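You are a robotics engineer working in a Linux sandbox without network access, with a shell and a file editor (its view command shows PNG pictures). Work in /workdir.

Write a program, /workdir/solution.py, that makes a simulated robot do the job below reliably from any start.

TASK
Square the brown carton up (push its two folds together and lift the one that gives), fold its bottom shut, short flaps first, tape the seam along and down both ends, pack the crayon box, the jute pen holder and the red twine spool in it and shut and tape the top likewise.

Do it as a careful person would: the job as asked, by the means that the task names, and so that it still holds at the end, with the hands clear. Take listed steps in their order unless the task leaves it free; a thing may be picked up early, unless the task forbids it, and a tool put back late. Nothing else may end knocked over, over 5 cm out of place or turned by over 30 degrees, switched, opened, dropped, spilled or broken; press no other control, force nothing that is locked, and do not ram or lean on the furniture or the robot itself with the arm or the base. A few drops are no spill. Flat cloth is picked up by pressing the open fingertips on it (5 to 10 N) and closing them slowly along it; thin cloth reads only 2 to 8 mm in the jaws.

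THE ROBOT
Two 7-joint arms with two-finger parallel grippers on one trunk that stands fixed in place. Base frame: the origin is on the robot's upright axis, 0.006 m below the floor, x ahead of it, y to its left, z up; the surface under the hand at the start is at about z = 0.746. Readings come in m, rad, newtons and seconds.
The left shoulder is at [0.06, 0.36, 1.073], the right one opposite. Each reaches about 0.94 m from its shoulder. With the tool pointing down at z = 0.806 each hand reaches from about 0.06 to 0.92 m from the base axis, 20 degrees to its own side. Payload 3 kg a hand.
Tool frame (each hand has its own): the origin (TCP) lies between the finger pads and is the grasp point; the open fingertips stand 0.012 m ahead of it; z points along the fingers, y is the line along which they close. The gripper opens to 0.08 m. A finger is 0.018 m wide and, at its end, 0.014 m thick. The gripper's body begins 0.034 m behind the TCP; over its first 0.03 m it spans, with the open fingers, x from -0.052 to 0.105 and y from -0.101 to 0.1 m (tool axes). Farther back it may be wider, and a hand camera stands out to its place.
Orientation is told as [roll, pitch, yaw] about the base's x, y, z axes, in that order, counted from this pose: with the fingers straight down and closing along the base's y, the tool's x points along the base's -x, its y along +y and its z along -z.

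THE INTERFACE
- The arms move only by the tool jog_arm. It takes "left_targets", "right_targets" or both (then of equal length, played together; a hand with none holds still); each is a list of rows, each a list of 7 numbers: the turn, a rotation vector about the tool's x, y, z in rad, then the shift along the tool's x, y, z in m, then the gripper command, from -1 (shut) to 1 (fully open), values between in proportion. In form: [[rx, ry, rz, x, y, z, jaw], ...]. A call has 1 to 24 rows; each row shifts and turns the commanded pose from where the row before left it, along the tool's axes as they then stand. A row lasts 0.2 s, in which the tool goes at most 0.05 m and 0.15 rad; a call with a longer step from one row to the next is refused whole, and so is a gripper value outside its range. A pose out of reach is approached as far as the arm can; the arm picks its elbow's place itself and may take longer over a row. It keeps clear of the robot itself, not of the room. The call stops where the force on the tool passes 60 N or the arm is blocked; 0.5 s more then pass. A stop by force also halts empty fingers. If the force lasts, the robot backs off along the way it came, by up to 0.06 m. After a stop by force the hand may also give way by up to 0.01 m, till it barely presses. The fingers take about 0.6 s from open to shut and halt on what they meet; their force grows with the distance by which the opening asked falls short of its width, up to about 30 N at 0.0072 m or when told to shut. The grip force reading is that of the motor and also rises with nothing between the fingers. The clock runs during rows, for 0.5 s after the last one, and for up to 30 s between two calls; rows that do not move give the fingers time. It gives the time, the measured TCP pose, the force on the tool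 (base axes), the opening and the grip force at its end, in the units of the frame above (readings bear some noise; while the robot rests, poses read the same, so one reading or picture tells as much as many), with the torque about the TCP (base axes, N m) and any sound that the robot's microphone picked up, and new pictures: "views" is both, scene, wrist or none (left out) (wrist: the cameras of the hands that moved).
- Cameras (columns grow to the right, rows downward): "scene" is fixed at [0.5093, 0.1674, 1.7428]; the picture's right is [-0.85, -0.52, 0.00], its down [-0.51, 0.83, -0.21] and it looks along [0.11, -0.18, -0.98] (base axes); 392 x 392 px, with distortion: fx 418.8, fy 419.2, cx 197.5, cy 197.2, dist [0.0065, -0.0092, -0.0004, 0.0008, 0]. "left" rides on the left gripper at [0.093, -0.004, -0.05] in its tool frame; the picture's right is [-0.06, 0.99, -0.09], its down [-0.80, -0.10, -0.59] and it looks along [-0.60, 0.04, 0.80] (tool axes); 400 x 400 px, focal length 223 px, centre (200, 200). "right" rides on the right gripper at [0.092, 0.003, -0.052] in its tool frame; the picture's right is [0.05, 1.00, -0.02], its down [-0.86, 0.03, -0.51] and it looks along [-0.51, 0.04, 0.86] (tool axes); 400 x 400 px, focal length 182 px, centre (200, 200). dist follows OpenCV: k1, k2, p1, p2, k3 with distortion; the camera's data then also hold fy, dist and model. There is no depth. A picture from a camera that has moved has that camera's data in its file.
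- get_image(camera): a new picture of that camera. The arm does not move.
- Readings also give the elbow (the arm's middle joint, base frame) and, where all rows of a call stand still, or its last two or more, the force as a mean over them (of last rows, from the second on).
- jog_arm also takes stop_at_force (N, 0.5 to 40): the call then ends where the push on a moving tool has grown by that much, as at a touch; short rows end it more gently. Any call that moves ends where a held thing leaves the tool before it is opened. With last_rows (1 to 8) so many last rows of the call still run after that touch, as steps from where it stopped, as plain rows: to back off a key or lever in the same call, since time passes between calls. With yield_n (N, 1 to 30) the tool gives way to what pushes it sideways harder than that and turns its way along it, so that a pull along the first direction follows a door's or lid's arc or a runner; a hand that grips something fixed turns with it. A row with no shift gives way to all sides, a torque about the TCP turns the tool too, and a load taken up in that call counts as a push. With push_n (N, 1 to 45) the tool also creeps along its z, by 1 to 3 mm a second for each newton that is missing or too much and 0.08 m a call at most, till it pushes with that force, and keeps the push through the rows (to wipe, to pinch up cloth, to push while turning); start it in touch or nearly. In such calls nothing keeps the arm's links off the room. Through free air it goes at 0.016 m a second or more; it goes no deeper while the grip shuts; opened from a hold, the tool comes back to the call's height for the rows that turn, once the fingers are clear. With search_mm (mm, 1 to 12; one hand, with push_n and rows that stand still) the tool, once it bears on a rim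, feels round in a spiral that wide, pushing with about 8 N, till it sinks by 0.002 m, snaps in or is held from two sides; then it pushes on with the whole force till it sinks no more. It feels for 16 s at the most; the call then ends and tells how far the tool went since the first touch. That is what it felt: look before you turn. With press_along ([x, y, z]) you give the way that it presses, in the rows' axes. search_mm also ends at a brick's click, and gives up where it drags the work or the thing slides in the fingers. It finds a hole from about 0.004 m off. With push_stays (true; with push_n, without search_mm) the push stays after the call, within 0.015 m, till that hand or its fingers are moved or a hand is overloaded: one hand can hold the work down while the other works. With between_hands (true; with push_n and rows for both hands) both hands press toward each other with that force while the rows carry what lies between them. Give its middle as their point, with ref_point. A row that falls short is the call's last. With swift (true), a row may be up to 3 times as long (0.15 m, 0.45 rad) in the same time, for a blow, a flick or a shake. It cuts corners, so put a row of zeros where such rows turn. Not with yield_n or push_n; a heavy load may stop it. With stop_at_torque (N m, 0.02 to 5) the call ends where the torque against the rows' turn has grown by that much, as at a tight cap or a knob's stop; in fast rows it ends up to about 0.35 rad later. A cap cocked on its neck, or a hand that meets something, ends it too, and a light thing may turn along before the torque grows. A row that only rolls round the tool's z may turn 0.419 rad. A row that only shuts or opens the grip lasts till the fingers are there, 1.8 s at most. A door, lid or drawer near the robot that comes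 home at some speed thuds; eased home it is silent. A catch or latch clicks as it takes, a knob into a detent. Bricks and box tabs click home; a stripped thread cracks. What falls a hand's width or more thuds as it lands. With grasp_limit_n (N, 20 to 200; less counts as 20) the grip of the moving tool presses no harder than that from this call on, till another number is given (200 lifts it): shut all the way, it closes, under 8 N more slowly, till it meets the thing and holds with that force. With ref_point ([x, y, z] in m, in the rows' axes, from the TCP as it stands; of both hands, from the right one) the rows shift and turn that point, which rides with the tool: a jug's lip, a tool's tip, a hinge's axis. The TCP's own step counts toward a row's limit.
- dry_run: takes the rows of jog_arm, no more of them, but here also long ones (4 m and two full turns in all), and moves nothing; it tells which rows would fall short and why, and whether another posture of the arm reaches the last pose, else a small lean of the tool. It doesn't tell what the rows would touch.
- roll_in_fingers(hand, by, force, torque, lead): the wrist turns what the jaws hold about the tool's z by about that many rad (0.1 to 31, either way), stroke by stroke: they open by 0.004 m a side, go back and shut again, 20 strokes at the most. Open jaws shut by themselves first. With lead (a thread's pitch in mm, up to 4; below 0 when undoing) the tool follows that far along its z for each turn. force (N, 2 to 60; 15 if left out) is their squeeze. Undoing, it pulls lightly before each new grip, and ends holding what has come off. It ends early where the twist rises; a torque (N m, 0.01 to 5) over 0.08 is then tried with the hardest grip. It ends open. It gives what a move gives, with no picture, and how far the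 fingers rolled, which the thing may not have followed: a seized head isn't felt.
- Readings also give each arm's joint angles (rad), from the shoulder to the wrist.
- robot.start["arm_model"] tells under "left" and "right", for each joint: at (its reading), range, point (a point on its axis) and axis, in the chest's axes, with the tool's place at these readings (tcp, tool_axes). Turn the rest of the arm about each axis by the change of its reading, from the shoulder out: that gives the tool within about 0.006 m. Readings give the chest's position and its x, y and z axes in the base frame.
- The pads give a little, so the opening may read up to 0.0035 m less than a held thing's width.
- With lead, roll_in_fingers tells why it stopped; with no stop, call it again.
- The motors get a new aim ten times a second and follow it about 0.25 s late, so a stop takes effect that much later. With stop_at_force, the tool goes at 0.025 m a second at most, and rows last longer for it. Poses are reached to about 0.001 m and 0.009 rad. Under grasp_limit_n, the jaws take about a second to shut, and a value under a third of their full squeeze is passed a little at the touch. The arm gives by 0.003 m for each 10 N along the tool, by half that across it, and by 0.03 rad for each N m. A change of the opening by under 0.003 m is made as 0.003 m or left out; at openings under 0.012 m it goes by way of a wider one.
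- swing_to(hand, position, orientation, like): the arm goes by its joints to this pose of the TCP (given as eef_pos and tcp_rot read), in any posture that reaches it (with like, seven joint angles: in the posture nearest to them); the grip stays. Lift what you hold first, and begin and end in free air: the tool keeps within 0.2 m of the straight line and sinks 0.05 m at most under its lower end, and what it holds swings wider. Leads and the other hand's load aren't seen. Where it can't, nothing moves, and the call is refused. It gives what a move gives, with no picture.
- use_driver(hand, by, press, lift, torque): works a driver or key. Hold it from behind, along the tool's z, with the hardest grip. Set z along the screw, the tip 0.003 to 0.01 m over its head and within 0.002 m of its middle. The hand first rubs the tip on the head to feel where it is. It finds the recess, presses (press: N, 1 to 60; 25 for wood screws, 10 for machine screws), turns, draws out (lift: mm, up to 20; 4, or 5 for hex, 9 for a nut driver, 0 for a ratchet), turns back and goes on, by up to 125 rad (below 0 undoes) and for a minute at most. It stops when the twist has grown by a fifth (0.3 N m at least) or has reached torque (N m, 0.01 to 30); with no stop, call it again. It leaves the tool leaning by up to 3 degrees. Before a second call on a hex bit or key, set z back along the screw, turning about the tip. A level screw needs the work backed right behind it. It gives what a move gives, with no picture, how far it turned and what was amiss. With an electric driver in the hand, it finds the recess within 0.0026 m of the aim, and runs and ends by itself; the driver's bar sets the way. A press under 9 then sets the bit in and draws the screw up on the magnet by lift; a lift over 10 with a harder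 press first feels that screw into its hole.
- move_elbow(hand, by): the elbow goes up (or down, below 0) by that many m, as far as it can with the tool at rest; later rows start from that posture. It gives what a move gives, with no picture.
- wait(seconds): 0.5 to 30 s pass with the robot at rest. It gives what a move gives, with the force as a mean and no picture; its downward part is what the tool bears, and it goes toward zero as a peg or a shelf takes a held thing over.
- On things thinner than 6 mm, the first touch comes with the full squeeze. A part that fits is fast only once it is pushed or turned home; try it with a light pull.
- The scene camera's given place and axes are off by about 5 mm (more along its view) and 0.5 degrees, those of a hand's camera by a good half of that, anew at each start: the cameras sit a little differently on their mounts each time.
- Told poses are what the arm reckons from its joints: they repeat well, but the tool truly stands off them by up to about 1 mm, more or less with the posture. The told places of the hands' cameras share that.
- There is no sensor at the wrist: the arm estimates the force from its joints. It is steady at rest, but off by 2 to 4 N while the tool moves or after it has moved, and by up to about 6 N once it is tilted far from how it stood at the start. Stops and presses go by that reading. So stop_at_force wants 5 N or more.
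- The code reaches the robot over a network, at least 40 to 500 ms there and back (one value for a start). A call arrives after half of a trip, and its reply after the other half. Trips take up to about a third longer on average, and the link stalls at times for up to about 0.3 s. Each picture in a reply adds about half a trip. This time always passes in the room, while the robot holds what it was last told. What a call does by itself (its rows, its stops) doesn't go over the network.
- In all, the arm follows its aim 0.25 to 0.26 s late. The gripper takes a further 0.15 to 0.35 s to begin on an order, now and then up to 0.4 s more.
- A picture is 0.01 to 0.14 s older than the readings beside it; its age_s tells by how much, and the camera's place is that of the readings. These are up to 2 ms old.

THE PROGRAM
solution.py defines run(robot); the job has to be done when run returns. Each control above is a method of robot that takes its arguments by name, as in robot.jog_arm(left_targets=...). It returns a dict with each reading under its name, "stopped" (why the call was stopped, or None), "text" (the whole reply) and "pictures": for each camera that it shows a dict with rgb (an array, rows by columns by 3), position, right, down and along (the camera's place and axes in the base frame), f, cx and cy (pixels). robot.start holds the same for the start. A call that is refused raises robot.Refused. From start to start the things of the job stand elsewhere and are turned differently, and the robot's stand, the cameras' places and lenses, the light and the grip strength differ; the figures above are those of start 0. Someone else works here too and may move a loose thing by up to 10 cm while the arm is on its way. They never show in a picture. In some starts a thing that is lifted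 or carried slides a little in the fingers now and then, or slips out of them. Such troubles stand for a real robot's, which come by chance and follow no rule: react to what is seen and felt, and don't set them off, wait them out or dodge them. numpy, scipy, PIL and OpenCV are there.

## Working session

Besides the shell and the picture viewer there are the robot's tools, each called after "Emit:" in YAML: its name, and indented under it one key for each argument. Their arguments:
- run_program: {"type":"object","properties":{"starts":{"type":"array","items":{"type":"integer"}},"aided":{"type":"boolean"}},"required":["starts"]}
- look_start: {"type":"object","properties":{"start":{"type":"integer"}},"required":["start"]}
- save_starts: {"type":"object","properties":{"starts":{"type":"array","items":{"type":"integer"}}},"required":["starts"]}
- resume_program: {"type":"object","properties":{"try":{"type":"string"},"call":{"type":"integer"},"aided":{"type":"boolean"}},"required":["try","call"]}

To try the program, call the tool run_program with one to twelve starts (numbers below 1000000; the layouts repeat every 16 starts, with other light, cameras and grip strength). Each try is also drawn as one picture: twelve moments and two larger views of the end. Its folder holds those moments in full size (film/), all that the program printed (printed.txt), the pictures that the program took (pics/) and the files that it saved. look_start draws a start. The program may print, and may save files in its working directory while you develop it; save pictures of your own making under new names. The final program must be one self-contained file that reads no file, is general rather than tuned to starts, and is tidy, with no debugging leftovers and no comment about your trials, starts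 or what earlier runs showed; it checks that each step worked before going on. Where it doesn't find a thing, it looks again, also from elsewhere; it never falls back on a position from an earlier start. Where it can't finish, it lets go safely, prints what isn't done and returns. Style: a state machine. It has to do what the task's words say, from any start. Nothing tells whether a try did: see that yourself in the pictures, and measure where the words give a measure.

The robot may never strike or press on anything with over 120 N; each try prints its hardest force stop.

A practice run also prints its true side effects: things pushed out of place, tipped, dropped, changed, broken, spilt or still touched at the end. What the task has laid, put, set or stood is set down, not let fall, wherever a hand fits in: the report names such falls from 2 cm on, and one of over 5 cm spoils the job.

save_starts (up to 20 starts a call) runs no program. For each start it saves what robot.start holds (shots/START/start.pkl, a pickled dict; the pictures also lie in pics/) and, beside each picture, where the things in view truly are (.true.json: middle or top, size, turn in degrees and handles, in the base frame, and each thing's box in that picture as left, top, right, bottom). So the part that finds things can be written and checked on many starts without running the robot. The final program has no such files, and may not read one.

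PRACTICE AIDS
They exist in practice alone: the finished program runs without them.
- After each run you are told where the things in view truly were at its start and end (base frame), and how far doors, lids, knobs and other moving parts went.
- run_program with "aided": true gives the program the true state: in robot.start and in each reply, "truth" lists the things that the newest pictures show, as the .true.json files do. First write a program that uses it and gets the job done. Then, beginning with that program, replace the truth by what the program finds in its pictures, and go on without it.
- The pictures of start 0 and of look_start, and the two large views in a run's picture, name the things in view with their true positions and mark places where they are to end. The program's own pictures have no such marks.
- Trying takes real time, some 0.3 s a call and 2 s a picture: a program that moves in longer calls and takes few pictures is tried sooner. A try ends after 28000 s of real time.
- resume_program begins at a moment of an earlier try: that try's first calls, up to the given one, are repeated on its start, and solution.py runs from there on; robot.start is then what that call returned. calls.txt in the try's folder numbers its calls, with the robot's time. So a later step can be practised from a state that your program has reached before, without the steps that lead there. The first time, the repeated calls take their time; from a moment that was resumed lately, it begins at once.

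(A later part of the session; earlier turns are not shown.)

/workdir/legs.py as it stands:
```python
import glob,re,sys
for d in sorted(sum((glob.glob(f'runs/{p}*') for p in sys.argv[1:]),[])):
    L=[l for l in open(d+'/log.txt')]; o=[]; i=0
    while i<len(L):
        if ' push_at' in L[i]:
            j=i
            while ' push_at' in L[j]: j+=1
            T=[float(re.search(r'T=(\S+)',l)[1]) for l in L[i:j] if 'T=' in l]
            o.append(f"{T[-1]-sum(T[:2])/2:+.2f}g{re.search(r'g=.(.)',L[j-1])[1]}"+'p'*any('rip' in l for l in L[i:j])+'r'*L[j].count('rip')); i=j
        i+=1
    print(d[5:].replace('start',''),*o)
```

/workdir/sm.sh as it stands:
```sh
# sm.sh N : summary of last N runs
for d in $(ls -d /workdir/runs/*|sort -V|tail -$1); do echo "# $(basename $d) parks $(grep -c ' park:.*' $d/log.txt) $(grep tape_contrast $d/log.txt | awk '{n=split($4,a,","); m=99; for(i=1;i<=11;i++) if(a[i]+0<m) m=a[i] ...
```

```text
truly, at the end (base frame, m): brown carton middle [0.691, -0.162, 0.86], turned -165.0 degrees; crayon box middle [0.486, -0.912, 0.742], turned -10.0 degrees; brown carton inside top [0.712, -0.236, 0.907], turned -165.0 degrees; jute pen holder middle [0.258, -0.635, 0.765], turned 152.0 degrees; red twine spool middle [0.859, -0.147, 0.753], turned -1.0 degrees; red tape gun middle [0.266, -0.801, 0.76], turned -67.0 degrees; brown carton front bottom flap middle [0.702, -0.199, 0.913], turned to 90.3 degrees (shut 90.0, open 0.0); brown carton right bottom flap middle [0.638, -0.258, 0.909], turned to 90.1 degrees (shut 90.0, open 0.0); brown carton right wall middle [0.601, -0.267, 0.86], turned to 87.4 degrees (shut 90.0, open 0.0); brown carton back bottom flap middle [0.716, -0.275, 0.913], turned to 90.3 degrees (shut 90.0, open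 0.0); brown carton front top flap middle [0.691, -0.162, 0.769], turned to 0.1 degrees (shut 90.0, open 0.0)
truly, parts that move: brown carton back bottom flap turns from 90 (shut) to 0 (open) degrees: 0 at the start, 0 to 90.3 on the way, 90.3 at the end; brown carton front bottom flap turns from 90 (shut) to 0 (open) degrees: 0 at the start, 0 to 90.3 on the way, 90.3 at the end; brown carton left bottom flap turns from 90 (shut) to 0 (open) degrees: 0 at the start, 0 to 167.8 on the way, 90.1 at the end; brown carton back wall turns from 90 (shut) to 0 (open) degrees: 178 at the start, 84.3 to 178 on the way, 92.6 at the end; brown carton right bottom flap turns from 90 (shut) to 0 (open) degrees: -0 at the start, -0 to 170.3 on the way, 90.1 at the end; brown carton left wall turns from 90 (shut) to 0 (open) degrees: 2 at the start, 2 to 95.8 on the way, 87.4 at the end; brown carton right wall turns from 90 (shut) to 0 (open) degrees: 2 at the start, 2 to 95.8 on the way, 87.4 at the end; brown carton back top flap turns from 90 (shut) to 0 (open) degrees: 0 at the start, -1.1 to 1.1 on the way, 0.2 at the end

start 76: the program ran to its end; ended at 832 s after 406 calls; force stops 0; side effects: none; picture: runs/087_start76/film.png
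truly, at the start (base frame, m): brown carton middle [0.654, 0.095, 0.743], turned -73.0 degrees; crayon box middle [0.799, 0.306, 0.753], turned -97.0 degrees; brown carton inside top [0.609, 0.081, 0.819], turned -73.0 degrees; jute pen holder middle [0.647, 0.431, 0.776], turned 128.0 degrees; red twine spool middle [0.542, 0.292, 0.763], turned 97.0 degrees; brown carton back bottom flap middle [0.611, -0.075, 0.752], turned to 0.0 degrees (shut 90.0, open 0.0); brown carton back wall middle [0.698, -0.049, 0.752], turned to 178.0 degrees (shut 90.0, open 0.0); brown carton right bottom flap middle [0.625, -0.108, 0.745], turned to -0.0 degrees (shut 90.0, open 0.0); brown carton right wall middle [0.708, -0.082, 0.745], turned to 2.0 degrees (shut 90.0, open 0.0); brown carton back top flap middle [0.785, -0.022, 0.752], turned to 0.0 degrees (shut 90.0, open 0.0); brown carton front bottom flap middle [0.567, 0.068, 0.743], turned to 0.0 degrees (shut 90.0, open 0.0); brown carton right top flap middle [0.792, -0.057, 0.745], turned to -0.0 degrees (shut 90.0, open 0.0); brown carton left bottom flap middle [0.56, 0.103, 0.749], turned to 0.0 degrees (shut 90.0, open 0.0); brown carton left wall middle [0.644, 0.128, 0.749], turned to 2.0 degrees (shut 90.0, open 0.0); brown carton front top flap middle [0.742, 0.122, 0.743], turned to 0.0 degrees (shut 90.0, open 0.0); brown carton left top flap middle [0.728, 0.154, 0.749], turned to 0.0 degrees (shut 90.0, open 0.0)
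truly, at the end (base frame, m): brown carton middle [0.652, 0.075, 0.796], turned -18.0 degrees; brown carton left top flap middle [0.562, 0.025, 0.845], turned to 90.7 degrees (shut 90.0, open 0.0); brown carton front top flap middle [0.64, 0.039, 0.849], turned to 90.3 degrees (shut 90.0, open 0.0); brown carton back top flap middle [0.623, -0.037, 0.849], turned to 90.3 degrees (shut 90.0, open 0.0); brown carton left wall middle [0.525, 0.035, 0.796], turned to 87.4 degrees (shut 90.0, open 0.0); brown carton back wall middle [0.611, -0.073, 0.796], turned to 92.6 degrees (shut 90.0, open 0.0); brown carton right top flap middle [0.701, -0.023, 0.844], turned to 91.1 degrees (shut 90.0, open 0.0); brown carton right wall middle [0.738, -0.034, 0.796], turned to 87.4 degrees (shut 90.0, open 0.0)
truly, parts that move: brown carton back bottom flap turns from 90 (shut) to 0 (open) degrees: 0 at the start, 0 to 90.3 on the way, 90 at the end; brown carton back wall turns from 90 (shut) to 0 (open) degrees: 178 at the start, 86.8 to 178 on the way, 92.6 at the end; brown carton right bottom flap turns from 90 (shut) to 0 (open) degrees: -0 at the start, -0 to 170.8 on the way, 89.7 at the end; brown carton right wall turns from 90 (shut) to 0 (open) degrees: 2 at the start, 2 to 93.2 on the way, 87.4 at the end; brown carton back top flap turns from 90 (shut) to 0 (open) degrees: 0 at the start, -97.1 to 90.4 on the way, 90.3 at the end; brown carton front bottom flap turns from 90 (shut) to 0 (open) degrees: 0 at the start, 0 to 90.3 on the way, 90 at the end; brown carton right top flap turns from 90 (shut) to 0 (open) degrees: -0 at the start, -0 to 171.7 on the way, 91.1 at the end; brown carton left bottom flap turns from 90 (shut) to 0 (open) degrees: 0 at the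 start, 0 to 171.3 on the way, 89.7 at the end

start 71: the program ran to its end; ended at 818 s after 415 calls; force stops 0; side effects: none; picture: runs/087_start71/film.png
truly, at the start (base frame, m): brown carton middle [0.478, 0.107, 0.737], turned -104.0 degrees; crayon box middle [0.672, 0.285, 0.748], turned -103.0 degrees; brown carton inside top [0.433, 0.118, 0.814], turned -104.0 degrees; jute pen holder middle [0.483, 0.319, 0.768], turned 31.0 degrees; red twine spool middle [0.534, 0.419, 0.757], turned 8.0 degrees; brown carton back top flap middle [0.532, -0.06, 0.746], turned to 0.0 degrees (shut 90.0, open 0.0); brown carton back wall middle [0.443, -0.039, 0.746], turned to 178.0 degrees (shut 90.0, open 0.0); brown carton right wall middle [0.435, -0.073, 0.74], turned to 2.0 degrees (shut 90.0, open 0.0); brown carton front top flap middle [0.567, 0.086, 0.737], turned to 0.0 degrees (shut 90.0, open 0.0); brown carton left top flap middle [0.572, 0.121, 0.744], turned to 0.0 degrees (shut 90.0, open 0.0); brown carton back bottom flap middle [0.354, -0.017, 0.746], turned to 0.0 degrees (shut 90.0, open 0.0); brown carton left wall middle [0.487, 0.141, 0.744], turned to 2.0 degrees (shut 90.0, open 0.0); brown carton right bottom flap middle [0.35, -0.052, 0.74], turned to -0.0 degrees (shut 90.0, open 0.0); brown carton front bottom flap middle [0.39, 0.129, 0.737], turned to 0.0 degrees (shut 90.0, open 0.0); red tape gun middle [0.508, -0.265, 0.764], turned 20.0 degrees; brown carton left bottom flap middle [0.402, 0.162, 0.744], turned to 0.0 degrees (shut 90.0, open 0.0)
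truly, at the end (base frame, m): brown carton middle [0.528, 0.067, 0.79], turned -11.0 degrees; brown carton left top flap middle [0.444, 0.007, 0.839], turned to 90.3 degrees (shut 90.0, open 0.0); brown carton front top flap middle [0.52, 0.03, 0.843], turned to 90.4 degrees (shut 90.0, open 0.0); brown carton back top flap middle [0.512, -0.047, 0.843], turned to 90.3 degrees (shut 90.0, open 0.0); brown carton back wall middle [0.505, -0.085, 0.79], turned to 92.5 degrees (shut 90.0, open 0.0); brown carton left wall middle [0.406, 0.012, 0.79], turned to 87.5 degrees (shut 90.0, open 0.0); brown carton right top flap middle [0.588, -0.024, 0.839], turned to 91.4 degrees (shut 90.0, open 0.0); red tape gun middle [0.509, -0.265, 0.764], turned 21.0 degrees; brown carton right wall middle [0.626, -0.03, 0.79], turned to 87.5 degrees (shut 90.0, open 0.0)
truly, parts that move: brown carton back top flap turns from 90 (shut) to 0 (open) degrees: 0 at the start, -97.4 to 90.4 on the way, 90.3 at the end; brown carton back wall turns from 90 (shut) to 0 (open) degrees: 178 at the start, 83.6 to 178 on the way, 92.5 at the end; brown carton right wall turns from 90 (shut) to 0 (open) degrees: 2 at the start, 2 to 96.4 on the way, 87.5 at the end; brown carton front top flap turns from 90 (shut) to 0 (open) degrees: 0 at the start, -97.1 to 90.4 on the way, 90.4 at the end; brown carton left top flap turns from 90 (shut) to 0 (open) degrees: 0 at the start, 0 to 168.2 on the way, 90.3 at the end; brown carton back bottom flap turns from 90 (shut) to 0 (open) degrees: 0 at the start, -2.4 to 90.4 on the way, 90 at the end; brown carton left wall turns from 90 (shut) to 0 (open) degrees: 2 at the start, 2 to 96.4 on the way, 87.5 at the end; brown carton right bottom flap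 turns from 90 (shut) to 0 (open) degrees: -0 at the start, -0 to 172 on the way, 89.7 at the end

start 78: the program ran to its end; ended at 865 s after 386 calls; force stops 0; side effects: none; picture: runs/087_start78/film.png
truly, at the start (base frame, m): brown carton middle [0.571, 0.155, 0.741], turned -36.0 degrees; crayon box middle [0.637, 0.43, 0.751], turned 94.0 degrees; brown carton inside top [0.543, 0.117, 0.818], turned -36.0 degrees; jute pen holder middle [0.413, 0.312, 0.776], turned -19.0 degrees; red twine spool middle [0.508, 0.422, 0.761], turned -61.0 degrees; brown carton back bottom flap middle [0.638, -0.008, 0.75], turned to 0.0 degrees (shut 90.0, open 0.0); brown carton back wall middle [0.692, 0.066, 0.75], turned to 178.0 degrees (shut 90.0, open 0.0); carton leaflet middle [0.926, -0.028, 0.872], turned -107.0 degrees; brown carton back top flap middle [0.746, 0.14, 0.75], turned to 0.0 degrees (shut 90.0, open 0.0); brown carton front bottom flap middle [0.517, 0.081, 0.741], turned to 0.0 degrees (shut 90.0, open 0.0); brown carton left top flap middle [0.594, 0.246, 0.747], turned to 0.0 degrees (shut 90.0, open 0.0); brown carton left bottom flap middle [0.491, 0.105, 0.747], turned to 0.0 degrees (shut 90.0, open 0.0); red tape gun middle [0.578, -0.313, 0.768], turned 56.0 degrees; brown carton left wall middle [0.542, 0.175, 0.747], turned to 2.0 degrees (shut 90.0, open 0.0); brown carton front top flap middle [0.625, 0.228, 0.741], turned to 0.0 degrees (shut 90.0, open 0.0)
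truly, at the end (base frame, m): brown carton middle [0.517, 0.098, 0.794], turned 0.0 degrees; brown carton left top flap middle [0.446, 0.023, 0.843], turned to 90.4 degrees (shut 90.0, open 0.0); brown carton front top flap middle [0.517, 0.06, 0.847], turned to 90.4 degrees (shut 90.0, open 0.0); brown carton back top flap middle [0.523, -0.017, 0.847], turned to 90.3 degrees (shut 90.0, open 0.0); brown carton left wall middle [0.408, 0.022, 0.794], turned to 87.5 degrees (shut 90.0, open 0.0); brown carton back wall middle [0.523, -0.055, 0.794], turned to 92.5 degrees (shut 90.0, open 0.0); brown carton right top flap middle [0.593, 0.02, 0.842], turned to 91.5 degrees (shut 90.0, open 0.0); red tape gun middle [0.577, -0.311, 0.768], turned 58.0 degrees; brown carton right wall middle [0.632, 0.021, 0.794], turned to 87.5 degrees (shut 90.0, open 0.0)
truly, parts that move: brown carton back bottom flap turns from 90 (shut) to 0 (open) degrees: 0 at the start, -1.4 to 90.4 on the way, 90 at the end; brown carton back wall turns from 90 (shut) to 0 (open) degrees: 178 at the start, 84.9 to 178 on the way, 92.5 at the end; brown carton back top flap turns from 90 (shut) to 0 (open) degrees: 0 at the start, -97.6 to 90.4 on the way, 90.3 at the end; brown carton front bottom flap turns from 90 (shut) to 0 (open) degrees: 0 at the start, -1.7 to 90.3 on the way, 90.2 at the end; brown carton left top flap turns from 90 (shut) to 0 (open) degrees: 0 at the start, 0 to 170.4 on the way, 90.4 at the end; brown carton left bottom flap turns from 90 (shut) to 0 (open) degrees: 0 at the start, 0 to 169.3 on the way, 89.8 at the end; brown carton left wall turns from 90 (shut) to 0 (open) degrees: 2 at the start, 2 to 95.1 on the way, 87.5 at the end; brown carton front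 top flap turns from 90 (shut) to 0 (open) degrees: 0 at the start, -97.6 to 90.4 on the way, 90.4 at the end

start 61: the program ran to its end; ended at 681 s after 331 calls; force stops 0; side effects: none; picture: runs/087_start61/film.png
truly, at the start (base frame, m): brown carton middle [0.646, -0.039, 0.746], turned -77.0 degrees; crayon box middle [0.804, 0.195, 0.756], turned -46.0 degrees; brown carton inside top [0.6, -0.049, 0.822], turned -77.0 degrees; jute pen holder middle [0.722, 0.262, 0.776], turned 104.0 degrees; red twine spool middle [0.628, 0.211, 0.765], turned 102.0 degrees; brown carton back bottom flap middle [0.59, -0.205, 0.755], turned to 0.0 degrees (shut 90.0, open 0.0); brown carton right bottom flap middle [0.602, -0.239, 0.748], turned to -0.0 degrees (shut 90.0, open 0.0); brown carton back wall middle [0.679, -0.185, 0.755], turned to 178.0 degrees (shut 90.0, open 0.0); brown carton right wall middle [0.687, -0.219, 0.748], turned to 2.0 degrees (shut 90.0, open 0.0); brown carton front bottom flap middle [0.557, -0.059, 0.746], turned to 0.0 degrees (shut 90.0, open 0.0); brown carton left bottom flap middle [0.553, -0.024, 0.752], turned to 0.0 degrees (shut 90.0, open 0.0); brown carton back top flap middle [0.768, -0.165, 0.755], turned to 0.0 degrees (shut 90.0, open 0.0); red tape gun middle [0.675, -0.433, 0.773], turned -5.0 degrees; brown carton right top flap middle [0.772, -0.2, 0.748], turned to -0.0 degrees (shut 90.0, open 0.0); brown carton left wall middle [0.638, -0.005, 0.752], turned to 2.0 degrees (shut 90.0, open 0.0); brown carton front top flap middle [0.735, -0.019, 0.746], turned to 0.0 degrees (shut 90.0, open 0.0)
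truly, at the end (base frame, m): brown carton middle [0.618, 0.058, 0.799], turned -15.0 degrees; crayon box middle [0.883, 0.217, 0.756], turned -46.0 degrees; brown carton inside top [0.599, -0.016, 0.752], turned -15.0 degrees; jute pen holder middle [0.583, 0.33, 0.776], turned 109.0 degrees; red twine spool middle [0.715, 0.341, 0.765], turned 101.0 degrees; brown carton front top flap middle [0.626, 0.086, 0.877], turned to -48.1 degrees (shut 90.0, open 0.0); brown carton right top flap middle [0.71, -0.045, 0.886], turned to 0.0 degrees (shut 90.0, open 0.0); brown carton back top flap middle [0.578, -0.12, 0.877], turned to -49.1 degrees (shut 90.0, open 0.0); brown carton right wall middle [0.71, -0.046, 0.799], turned to 87.5 degrees (shut 90.0, open 0.0); brown carton left top flap middle [0.494, 0.012, 0.886], turned to 0.3 degrees (shut 90.0, open 0.0); carton leaflet middle [1.008, -0.116, 0.876], turned -90.0 degrees; brown carton right bottom flap middle [0.673, -0.037, 0.749], turned to 90.0 degrees (shut 90.0, open 0.0); brown carton back wall middle [0.585, -0.092, 0.799], turned to 92.5 degrees (shut 90.0, open 0.0); brown carton front bottom flap middle [0.609, 0.021, 0.746], turned to 90.3 degrees (shut 90.0, open 0.0); brown carton left wall middle [0.494, 0.012, 0.799], turned to 87.5 degrees (shut 90.0, open 0.0)
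truly, parts that move: brown carton back bottom flap turns from 90 (shut) to 0 (open) degrees: 0 at the start, -0.2 to 90.4 on the way, 90.2 at the end; brown carton right bottom flap turns from 90 (shut) to 0 (open) degrees: -0 at the start, -0 to 172 on the way, 90 at the end; brown carton back wall turns from 90 (shut) to 0 (open) degrees: 178 at the start, 84 to 178 on the way, 92.5 at the end; brown carton right wall turns from 90 (shut) to 0 (open) degrees: 2 at the start, 2 to 96 on the way, 87.5 at the end; brown carton front bottom flap turns from 90 (shut) to 0 (open) degrees: 0 at the start, 0 to 90.3 on the way, 90.3 at the end; brown carton left bottom flap turns from 90 (shut) to 0 (open) degrees: 0 at the start, 0 to 159.5 on the way, 90 at the end; brown carton back top flap turns from 90 (shut) to 0 (open) degrees: 0 at the start, -97.1 to 0.7 on the way, -49.1 at the end; brown carton right top flap turns from 90 (shut) to 0 (open) degrees: -0 at the start, -0 to -0 on the way, 0 at the end

start 63: the program ran to its end; ended at 806 s after 398 calls; force stops 0; side effects: none; picture: runs/087_start63/film.png
truly, at the start (base frame, m): crayon box middle [0.828, 0.285, 0.743], turned 17.0 degrees; brown carton inside top [0.588, 0.058, 0.811], turned -106.0 degrees; jute pen holder middle [0.645, 0.431, 0.768], turned -83.0 degrees; red twine spool middle [0.587, 0.243, 0.754], turned 166.0 degrees; brown carton back bottom flap middle [0.505, -0.074, 0.743], turned to 0.0 degrees (shut 90.0, open 0.0); brown carton right bottom flap middle [0.499, -0.109, 0.737], turned to -0.0 degrees (shut 90.0, open 0.0); brown carton left bottom flap middle [0.559, 0.103, 0.741], turned to 0.0 degrees (shut 90.0, open 0.0); brown carton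 back wall middle [0.593, -0.099, 0.743], turned to 178.0 degrees (shut 90.0, open 0.0); brown carton front bottom flap middle [0.545, 0.07, 0.734], turned to 0.0 degrees (shut 90.0, open 0.0); brown carton right wall middle [0.583, -0.133, 0.737], turned to 2.0 degrees (shut 90.0, open 0.0); brown carton left wall middle [0.643, 0.079, 0.741], turned to 2.0 degrees (shut 90.0, open 0.0); brown carton back top flap middle [0.68, -0.124, 0.743], turned to 0.0 degrees (shut 90.0, open 0.0); brown carton right top flap middle [0.667, -0.156, 0.737], turned to -0.0 degrees (shut 90.0, open 0.0)
truly, at the end (base frame, m): brown carton middle [0.6, 0.078, 0.787], turned -10.0 degrees; brown carton left top flap middle [0.518, 0.016, 0.836], turned to 90.4 degrees (shut 90.0, open 0.0); brown carton front top flap middle [0.593, 0.04, 0.84], turned to 90.4 degrees (shut 90.0, open 0.0); brown carton back top flap middle [0.586, -0.037, 0.84], turned to 90.3 degrees (shut 90.0, open 0.0); brown carton left wall middle [0.48, 0.021, 0.787], turned to 87.5 degrees (shut 90.0, open 0.0); brown carton back wall middle [0.58, -0.074, 0.787], turned to 92.5 degrees (shut 90.0, open 0.0); red tape gun middle [0.702, -0.284, 0.761], turned 14.0 degrees
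truly, parts that move: brown carton back bottom flap turns from 90 (shut) to 0 (open) degrees: 0 at the start, -0.3 to 90.4 on the way, 90 at the end; brown carton right bottom flap turns from 90 (shut) to 0 (open) degrees: -0 at the start, -0 to 170.6 on the way, 89.7 at the end; brown carton left bottom flap turns from 90 (shut) to 0 (open) degrees: 0 at the start, 0 to 168.5 on the way, 89.7 at the end; brown carton back wall turns from 90 (shut) to 0 (open) degrees: 178 at the start, 84.5 to 178 on the way, 92.5 at the end; brown carton front bottom flap turns from 90 (shut) to 0 (open) degrees: 0 at the start, 0 to 90.3 on the way, 90 at the end; brown carton right wall turns from 90 (shut) to 0 (open) degrees: 2 at the start, 2 to 95.5 on the way, 87.5 at the end; brown carton left wall turns from 90 (shut) to 0 (open) degrees: 2 at the start, 2 to 95.5 on the way, 87.5 at the end; brown carton back top flap turns from 90 (shut) to 0 (open) degrees: 0 at the start, -97.3 to 90.4 on the way, 90.3 at the end

start 64: the program ran to its end; ended at 1051 s after 482 calls; force stops 0; side effects: none; picture: runs/087_start64/film.png
truly, at the start (base frame, m): brown carton middle [0.586, -0.062, 0.749], turned -90.0 degrees; crayon box middle [0.729, 0.243, 0.759], turned 90.0 degrees; brown carton inside top [0.539, -0.062, 0.825], turned -90.0 degrees; jute pen holder middle [0.517, 0.197, 0.781], turned 66.0 degrees; red twine spool middle [0.627, 0.295, 0.768], turned -64.0 degrees; brown carton back top flap middle [0.679, -0.211, 0.757], turned to 0.0 degrees (shut 90.0, open 0.0); brown carton back wall middle [0.587, -0.212, 0.757], turned to 178.0 degrees (shut 90.0, open 0.0); brown carton front top flap middle [0.678, -0.061, 0.749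], turned to 0.0 degrees (shut 90.0, open 0.0); brown carton left top flap middle [0.673, -0.026, 0.755], turned to 0.0 degrees (shut 90.0, open 0.0); brown carton left wall middle [0.586, -0.027, 0.755], turned to 2.0 degrees (shut 90.0, open 0.0); brown carton back bottom flap middle [0.496, -0.212, 0.757], turned to 0.2 degrees (shut 90.0, open 0.0); brown carton front bottom flap middle [0.495, -0.062, 0.749], turned to 0.0 degrees (shut 90.0, open 0.0); carton leaflet middle [0.947, -0.091, 0.879], turned -113.0 degrees; brown carton left bottom flap middle [0.499, -0.027, 0.755], turned to 0.0 degrees (shut 90.0, open 0.0); red tape gun middle [0.582, -0.392, 0.775], turned -57.0 degrees
truly, at the end (base frame, m): brown carton middle [0.557, 0.083, 0.801], turned -4.0 degrees; brown carton left top flap middle [0.482, 0.012, 0.85], turned to 90.4 degrees (shut 90.0, open 0.0); brown carton front top flap middle [0.555, 0.045, 0.854], turned to 90.4 degrees (shut 90.0, open 0.0); brown carton back top flap middle [0.556, -0.033, 0.854], turned to 90.3 degrees (shut 90.0, open 0.0); brown carton back wall middle [0.553, -0.071, 0.801], turned to 92.5 degrees (shut 90.0, open 0.0); brown carton left wall middle [0.444, 0.013, 0.801], turned to 87.5 degrees (shut 90.0, open 0.0); brown carton right top flap middle [0.629, -0.001, 0.849], turned to 91.8 degrees (shut 90.0, open 0.0); brown carton right wall middle [0.667, -0.002, 0.801], turned to 87.5 degrees (shut 90.0, open 0.0); red tape gun middle [0.582, -0.393, 0.775], turned -56.0 degrees
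truly, parts that move: brown carton back top flap turns from 90 (shut) to 0 (open) degrees: 0 at the start, -97.5 to 90.4 on the way, 90.3 at the end; brown carton back wall turns from 90 (shut) to 0 (open) degrees: 178 at the start, 86.9 to 178 on the way, 92.5 at the end; brown carton front top flap turns from 90 (shut) to 0 (open) degrees: 0 at the start, -96.6 to 90.4 on the way, 90.4 at the end; brown carton left top flap turns from 90 (shut) to 0 (open) degrees: 0 at the start, 0 to 168.9 on the way, 90.4 at the end; brown carton left wall turns from 90 (shut) to 0 (open) degrees: 2 at the start, 2 to 93.1 on the way, 87.5 at the end; brown carton back bottom flap turns from 90 (shut) to 0 (open) degrees: 0.2 at the start, -0 to 90.4 on the way, 90 at the end; brown carton front bottom flap turns from 90 (shut) to 0 (open) degrees: 0 at the start, 0 to 90.3 on the way, 90 at the end; brown carton left bottom flap turns from 90 (shut) to 0 (open) degrees: 0 at the start, 0 to 167.2 on the way, 89.7 at the end

start 67: the program ran to its end; ended at 762 s after 410 calls; force stops 0; side effects: none; picture: runs/087_start67/film.png
truly, at the start (base frame, m): brown carton middle [0.631, 0.188, 0.739], turned -56.0 degrees; crayon box middle [0.754, 0.366, 0.748], turned -105.0 degrees; brown carton inside top [0.592, 0.161, 0.815], turned -56.0 degrees; jute pen holder middle [0.522, 0.391, 0.77], turned -63.0 degrees; red twine spool middle [0.594, 0.473, 0.758], turned 173.0 degrees; brown carton back bottom flap middle [0.64, 0.012, 0.748], turned to 0.0 degrees (shut 90.0, open 0.0); brown carton back wall middle [0.715, 0.064, 0.748], turned to 178.0 degrees (shut 90.0, open 0.0); brown carton front bottom flap middle [0.555, 0.136, 0.739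], turned to 0.0 degrees (shut 90.0, open 0.0); brown carton back top flap middle [0.791, 0.116, 0.748], turned to 0.0 degrees (shut 90.0, open 0.0); brown carton left bottom flap middle [0.539, 0.167, 0.745], turned to 0.0 degrees (shut 90.0, open 0.0); brown carton left wall middle [0.611, 0.217, 0.745], turned to 2.0 degrees (shut 90.0, open 0.0); red tape gun middle [0.72, -0.248, 0.766], turned -38.0 degrees; brown carton front top flap middle [0.706, 0.239, 0.739], turned to 0.0 degrees (shut 90.0, open 0.0); brown carton left top flap middle [0.683, 0.266, 0.745], turned to 0.0 degrees (shut 90.0, open 0.0); carton leaflet middle [0.999, -0.005, 0.869], turned -78.0 degrees
truly, at the end (base frame, m): brown carton middle [0.588, 0.089, 0.792], turned -8.0 degrees; brown carton left top flap middle [0.507, 0.025, 0.841], turned to 90.3 degrees (shut 90.0, open 0.0); brown carton front top flap middle [0.583, 0.051, 0.845], turned to 90.3 degrees (shut 90.0, open 0.0); brown carton back top flap middle [0.578, -0.026, 0.845], turned to 90.3 degrees (shut 90.0, open 0.0); brown carton left wall middle [0.469, 0.028, 0.792], turned to 87.4 degrees (shut 90.0, open 0.0); brown carton back wall middle [0.572, -0.064, 0.792], turned to 92.6 degrees (shut 90.0, open 0.0); brown carton right top flap middle [0.653, 0.0, 0.84], turned to 90.8 degrees (shut 90.0, open 0.0); brown carton right wall middle [0.691, -0.003, 0.792], turned to 87.4 degrees (shut 90.0, open 0.0)
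truly, parts that move: brown carton back bottom flap turns from 90 (shut) to 0 (open) degrees: 0 at the start, -1.3 to 90.3 on the way, 90 at the end; brown carton back wall turns from 90 (shut) to 0 (open) degrees: 178 at the start, 85.1 to 178 on the way, 92.6 at the end; brown carton front bottom flap turns from 90 (shut) to 0 (open) degrees: 0 at the start, -1.6 to 90.3 on the way, 90 at the end; brown carton back top flap turns from 90 (shut) to 0 (open) degrees: 0 at the start, -97.8 to 90.3 on the way, 90.3 at the end; brown carton left bottom flap turns from 90 (shut) to 0 (open) degrees: 0 at the start, 0 to 165.1 on the way, 89.7 at the end; brown carton left wall turns from 90 (shut) to 0 (open) degrees: 2 at the start, 2 to 94.9 on the way, 87.4 at the end; brown carton front top flap turns from 90 (shut) to 0 (open) degrees: 0 at the start, -96.3 to 90.4 on the way, 90.3 at the end; brown carton left top flap turns from 90 (shut) to 0 (open) degrees: 0 at the start, 0 to 169.3 on the way, 90.3 at the end

start 89: the program ran to its end; ended at 829 s after 427 calls; force stops 0; side effects: none; picture: runs/087_start89/film.png
truly, at the start (base frame, m): brown carton middle [0.494, -0.051, 0.743], turned -87.0 degrees; crayon box middle [0.675, 0.24, 0.754], turned -153.0 degrees; brown carton inside top [0.447, -0.053, 0.82], turned -87.0 degrees; jute pen holder middle [0.54, 0.223, 0.777], turned 162.0 degrees; red twine spool middle [0.486, 0.124, 0.763], turned -13.0 degrees; brown carton back wall middle [0.503, -0.2, 0.752], turned to 178.0 degrees (shut 90.0, open 0.0); brown carton back top flap middle [0.594, -0.195, 0.752], turned to 0.0 degrees (shut 90.0, open 0.0); brown carton left wall middle [0.492, -0.016, 0.75], turned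 to 2.0 degrees (shut 90.0, open 0.0); brown carton right wall middle [0.505, -0.236, 0.746], turned to 2.0 degrees (shut 90.0, open 0.0); brown carton back bottom flap middle [0.412, -0.206, 0.752], turned to 0.0 degrees (shut 90.0, open 0.0); brown carton front top flap middle [0.585, -0.045, 0.743], turned to 0.0 degrees (shut 90.0, open 0.0); brown carton left top flap middle [0.579, -0.01, 0.75], turned to 0.0 degrees (shut 90.0, open 0.0); brown carton right top flap middle [0.592, -0.23, 0.746], turned to -0.0 degrees (shut 90.0, open 0.0); brown carton front bottom flap middle [0.403, -0.056, 0.743], turned to 0.0 degrees (shut 90.0, open 0.0); brown carton left bottom flap middle [0.405, -0.021, 0.75], turned to 0.0 degrees (shut 90.0, open 0.0); brown carton right bottom flap middle [0.417, -0.24, 0.746], turned to -0.0 degrees (shut 90.0, open 0.0)
truly, at the end (base frame, m): brown carton middle [0.473, 0.107, 0.796], turned -6.0 degrees; brown carton left top flap middle [0.395, 0.039, 0.845], turned to 90.6 degrees (shut 90.0, open 0.0); brown carton front top flap middle [0.469, 0.069, 0.849], turned to 90.4 degrees (shut 90.0, open 0.0); brown carton back top flap middle [0.467, -0.009, 0.849], turned to 90.3 degrees (shut 90.0, open 0.0); brown carton back wall middle [0.462, -0.047, 0.796], turned to 92.5 degrees (shut 90.0, open 0.0); brown carton left wall middle [0.356, 0.042, 0.796], turned to 87.5 degrees (shut 90.0, open 0.0); brown carton right top flap middle [0.541, 0.02, 0.844], turned to 91.7 degrees (shut 90.0, open 0.0); brown carton right wall middle [0.579, 0.018, 0.796], turned to 87.5 degrees (shut 90.0, open 0.0)
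truly, parts that move: brown carton back wall turns from 90 (shut) to 0 (open) degrees: 178 at the start, 84.2 to 178 on the way, 92.5 at the end; brown carton back top flap turns from 90 (shut) to 0 (open) degrees: 0 at the start, -97.1 to 90.4 on the way, 90.3 at the end; brown carton left wall turns from 90 (shut) to 0 (open) degrees: 2 at the start, 2 to 95.8 on the way, 87.5 at the end; brown carton right wall turns from 90 (shut) to 0 (open) degrees: 2 at the start, 2 to 95.8 on the way, 87.5 at the end; brown carton back bottom flap turns from 90 (shut) to 0 (open) degrees: 0 at the start, 0 to 90.3 on the way, 90 at the end; brown carton front top flap turns from 90 (shut) to 0 (open) degrees: 0 at the start, -98.4 to 90.4 on the way, 90.4 at the end; brown carton left top flap turns from 90 (shut) to 0 (open) degrees: 0 at the start, 0 to 170.4 on the way, 90.6 at the end; brown carton right top flap turns from 90 (shut) to 0 (open) degrees: -0 at the start, -0 to 172 on the way, 91.7 at the end
```

```bash
cd /workdir; bash sm.sh 12; python3 legs.py 087
```

```text
# 087_start61 parks 2 [203: 43 38,36 29,31] snaps 1
    174 !! tape: stopped in row 14 (right hand): the held thing left the tool
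    250 !! pack: the crayon box is out of reach
    270 !! retrieve: stopped in row 2 (left hand): the arm was blocked
    290 !! retrieve: the left forearm leant on something, up to 44 N
    309 !! retrieve: stopped in row 4 (left hand): the arm was blocked (forearm on something outside)
    328 !! retrieve: stopped in row 4 (left hand): the arm was blocked (forearm on something outside)
    331 !! Not done: packing the crayon box, packing the twine spool, packing the pen holder, shutting and taping the top
# 087_start63 parks 2 [182: 37 35,36 29,30][398: 33 35,34 28,24] snaps 2
    398 !! Done.
# 087_start64 parks 4 [256: 36 38,36 26,27][482: 35 38,38 24,22] snaps 2
    482 !! Done.
# 087_start67 parks 1 [165: 27 41,42 30,29][410: 24 23,28 25,21] snaps 2
    234 !! pack: stopped in row 10 (left hand): the held thing left the tool
    410 !! Done.
# 087_start69 parks 3 [200: 40 40,42 26,25][418: 38 41,39 21,20] snaps 2
    23 !! make_room: stopped in row 5 (right hand): the held thing left the tool
    418 !! Done.
# 087_start70 parks 2 [168: 39 43,43 30,29][428: 37 39,38 26,25] snaps 2
    216 !! pack: stopped in row 13 (left hand): the held thing left the tool
    428 !! Done.
# 087_start71 parks 3 [200: 31 40,41 25,24][415: 29 41,39 21,20] snaps 2
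    415 !! Done.
# 087_start73 parks 3 [198: 42 50,49 36,33][412: 39 46,40 25,27] snaps 2
    412 !! Done.
# 087_start76 parks 2 [183: 39 48,43 32,32][406: 34 40,41 28,27] snaps 3
    406 !! Done.
# 087_start78 parks 1 [171: 37 45,45 29,28][386: 37 46,44 27,24] snaps 2
    386 !! Done.
# 087_start89 parks 4 [210: 43 55,55 30,31][427: 39 44,42 26,26] snaps 2
    427 !! Done.
# 087_start104 parks 4  snaps 1
    208 !! the right upper arm leant on something, up to 11 N
    209 !! tape: the right upper arm leant on something, up to 21 N
    283 !! tape: stopped in row 6 (right hand): the held thing left the tool
    324 !! tape: the right hand fell short
    360 !! tape: the right hand fell short
    396 !! tape: the right hand fell short
    405 !! Not done: shutting and taping the bottom, packing the crayon box, packing the twine spool, packing the pen holder, shut
087_104 -0.64g2p -0.57g2r
087_61 -0.72g2pr +0.57g2pr
087_63 -0.89g2pr +0.65g2pr -0.73g2pr +0.65g2pr
087_64 -0.67g2pr +0.57g2pr -0.89g2pr +0.66g2pr
087_67 -0.80g2pr +0.62g2pr -0.67g2pr +0.63g2pr
087_69 -0.71g2pr +0.56g2pr -0.71g2pr +0.62g2pr
087_70 -0.65g2pr +0.71g2pr -0.73g2pr +0.54g2pr
087_71 -0.64g2pr +0.72g2pr -0.51g2pr +0.76g2pr
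087_73 -0.81g2pr +0.81g2pr -0.69g2pr +0.61g2pr
087_76 -0.67g2r -0.58g2pr +0.70g2pr -0.63g2pr +0.64g2pr
087_78 -0.88g2pr +0.75g2pr -0.61g2pr +0.56g2pr
087_89 -0.72g2pr +0.69g2pr -0.69g2pr +0.46g2pr
```

```bash
cd /workdir && wc -l src/*.py
```

```text
   92 src/a_geom.py
  161 src/b_vision.py
   90 src/c_shapes.py
  118 src/d_carton.py
   85 src/dev.py
  153 src/e_hands.py
  334 src/f_room.py
  742 src/g_job.py
 1775 total
```

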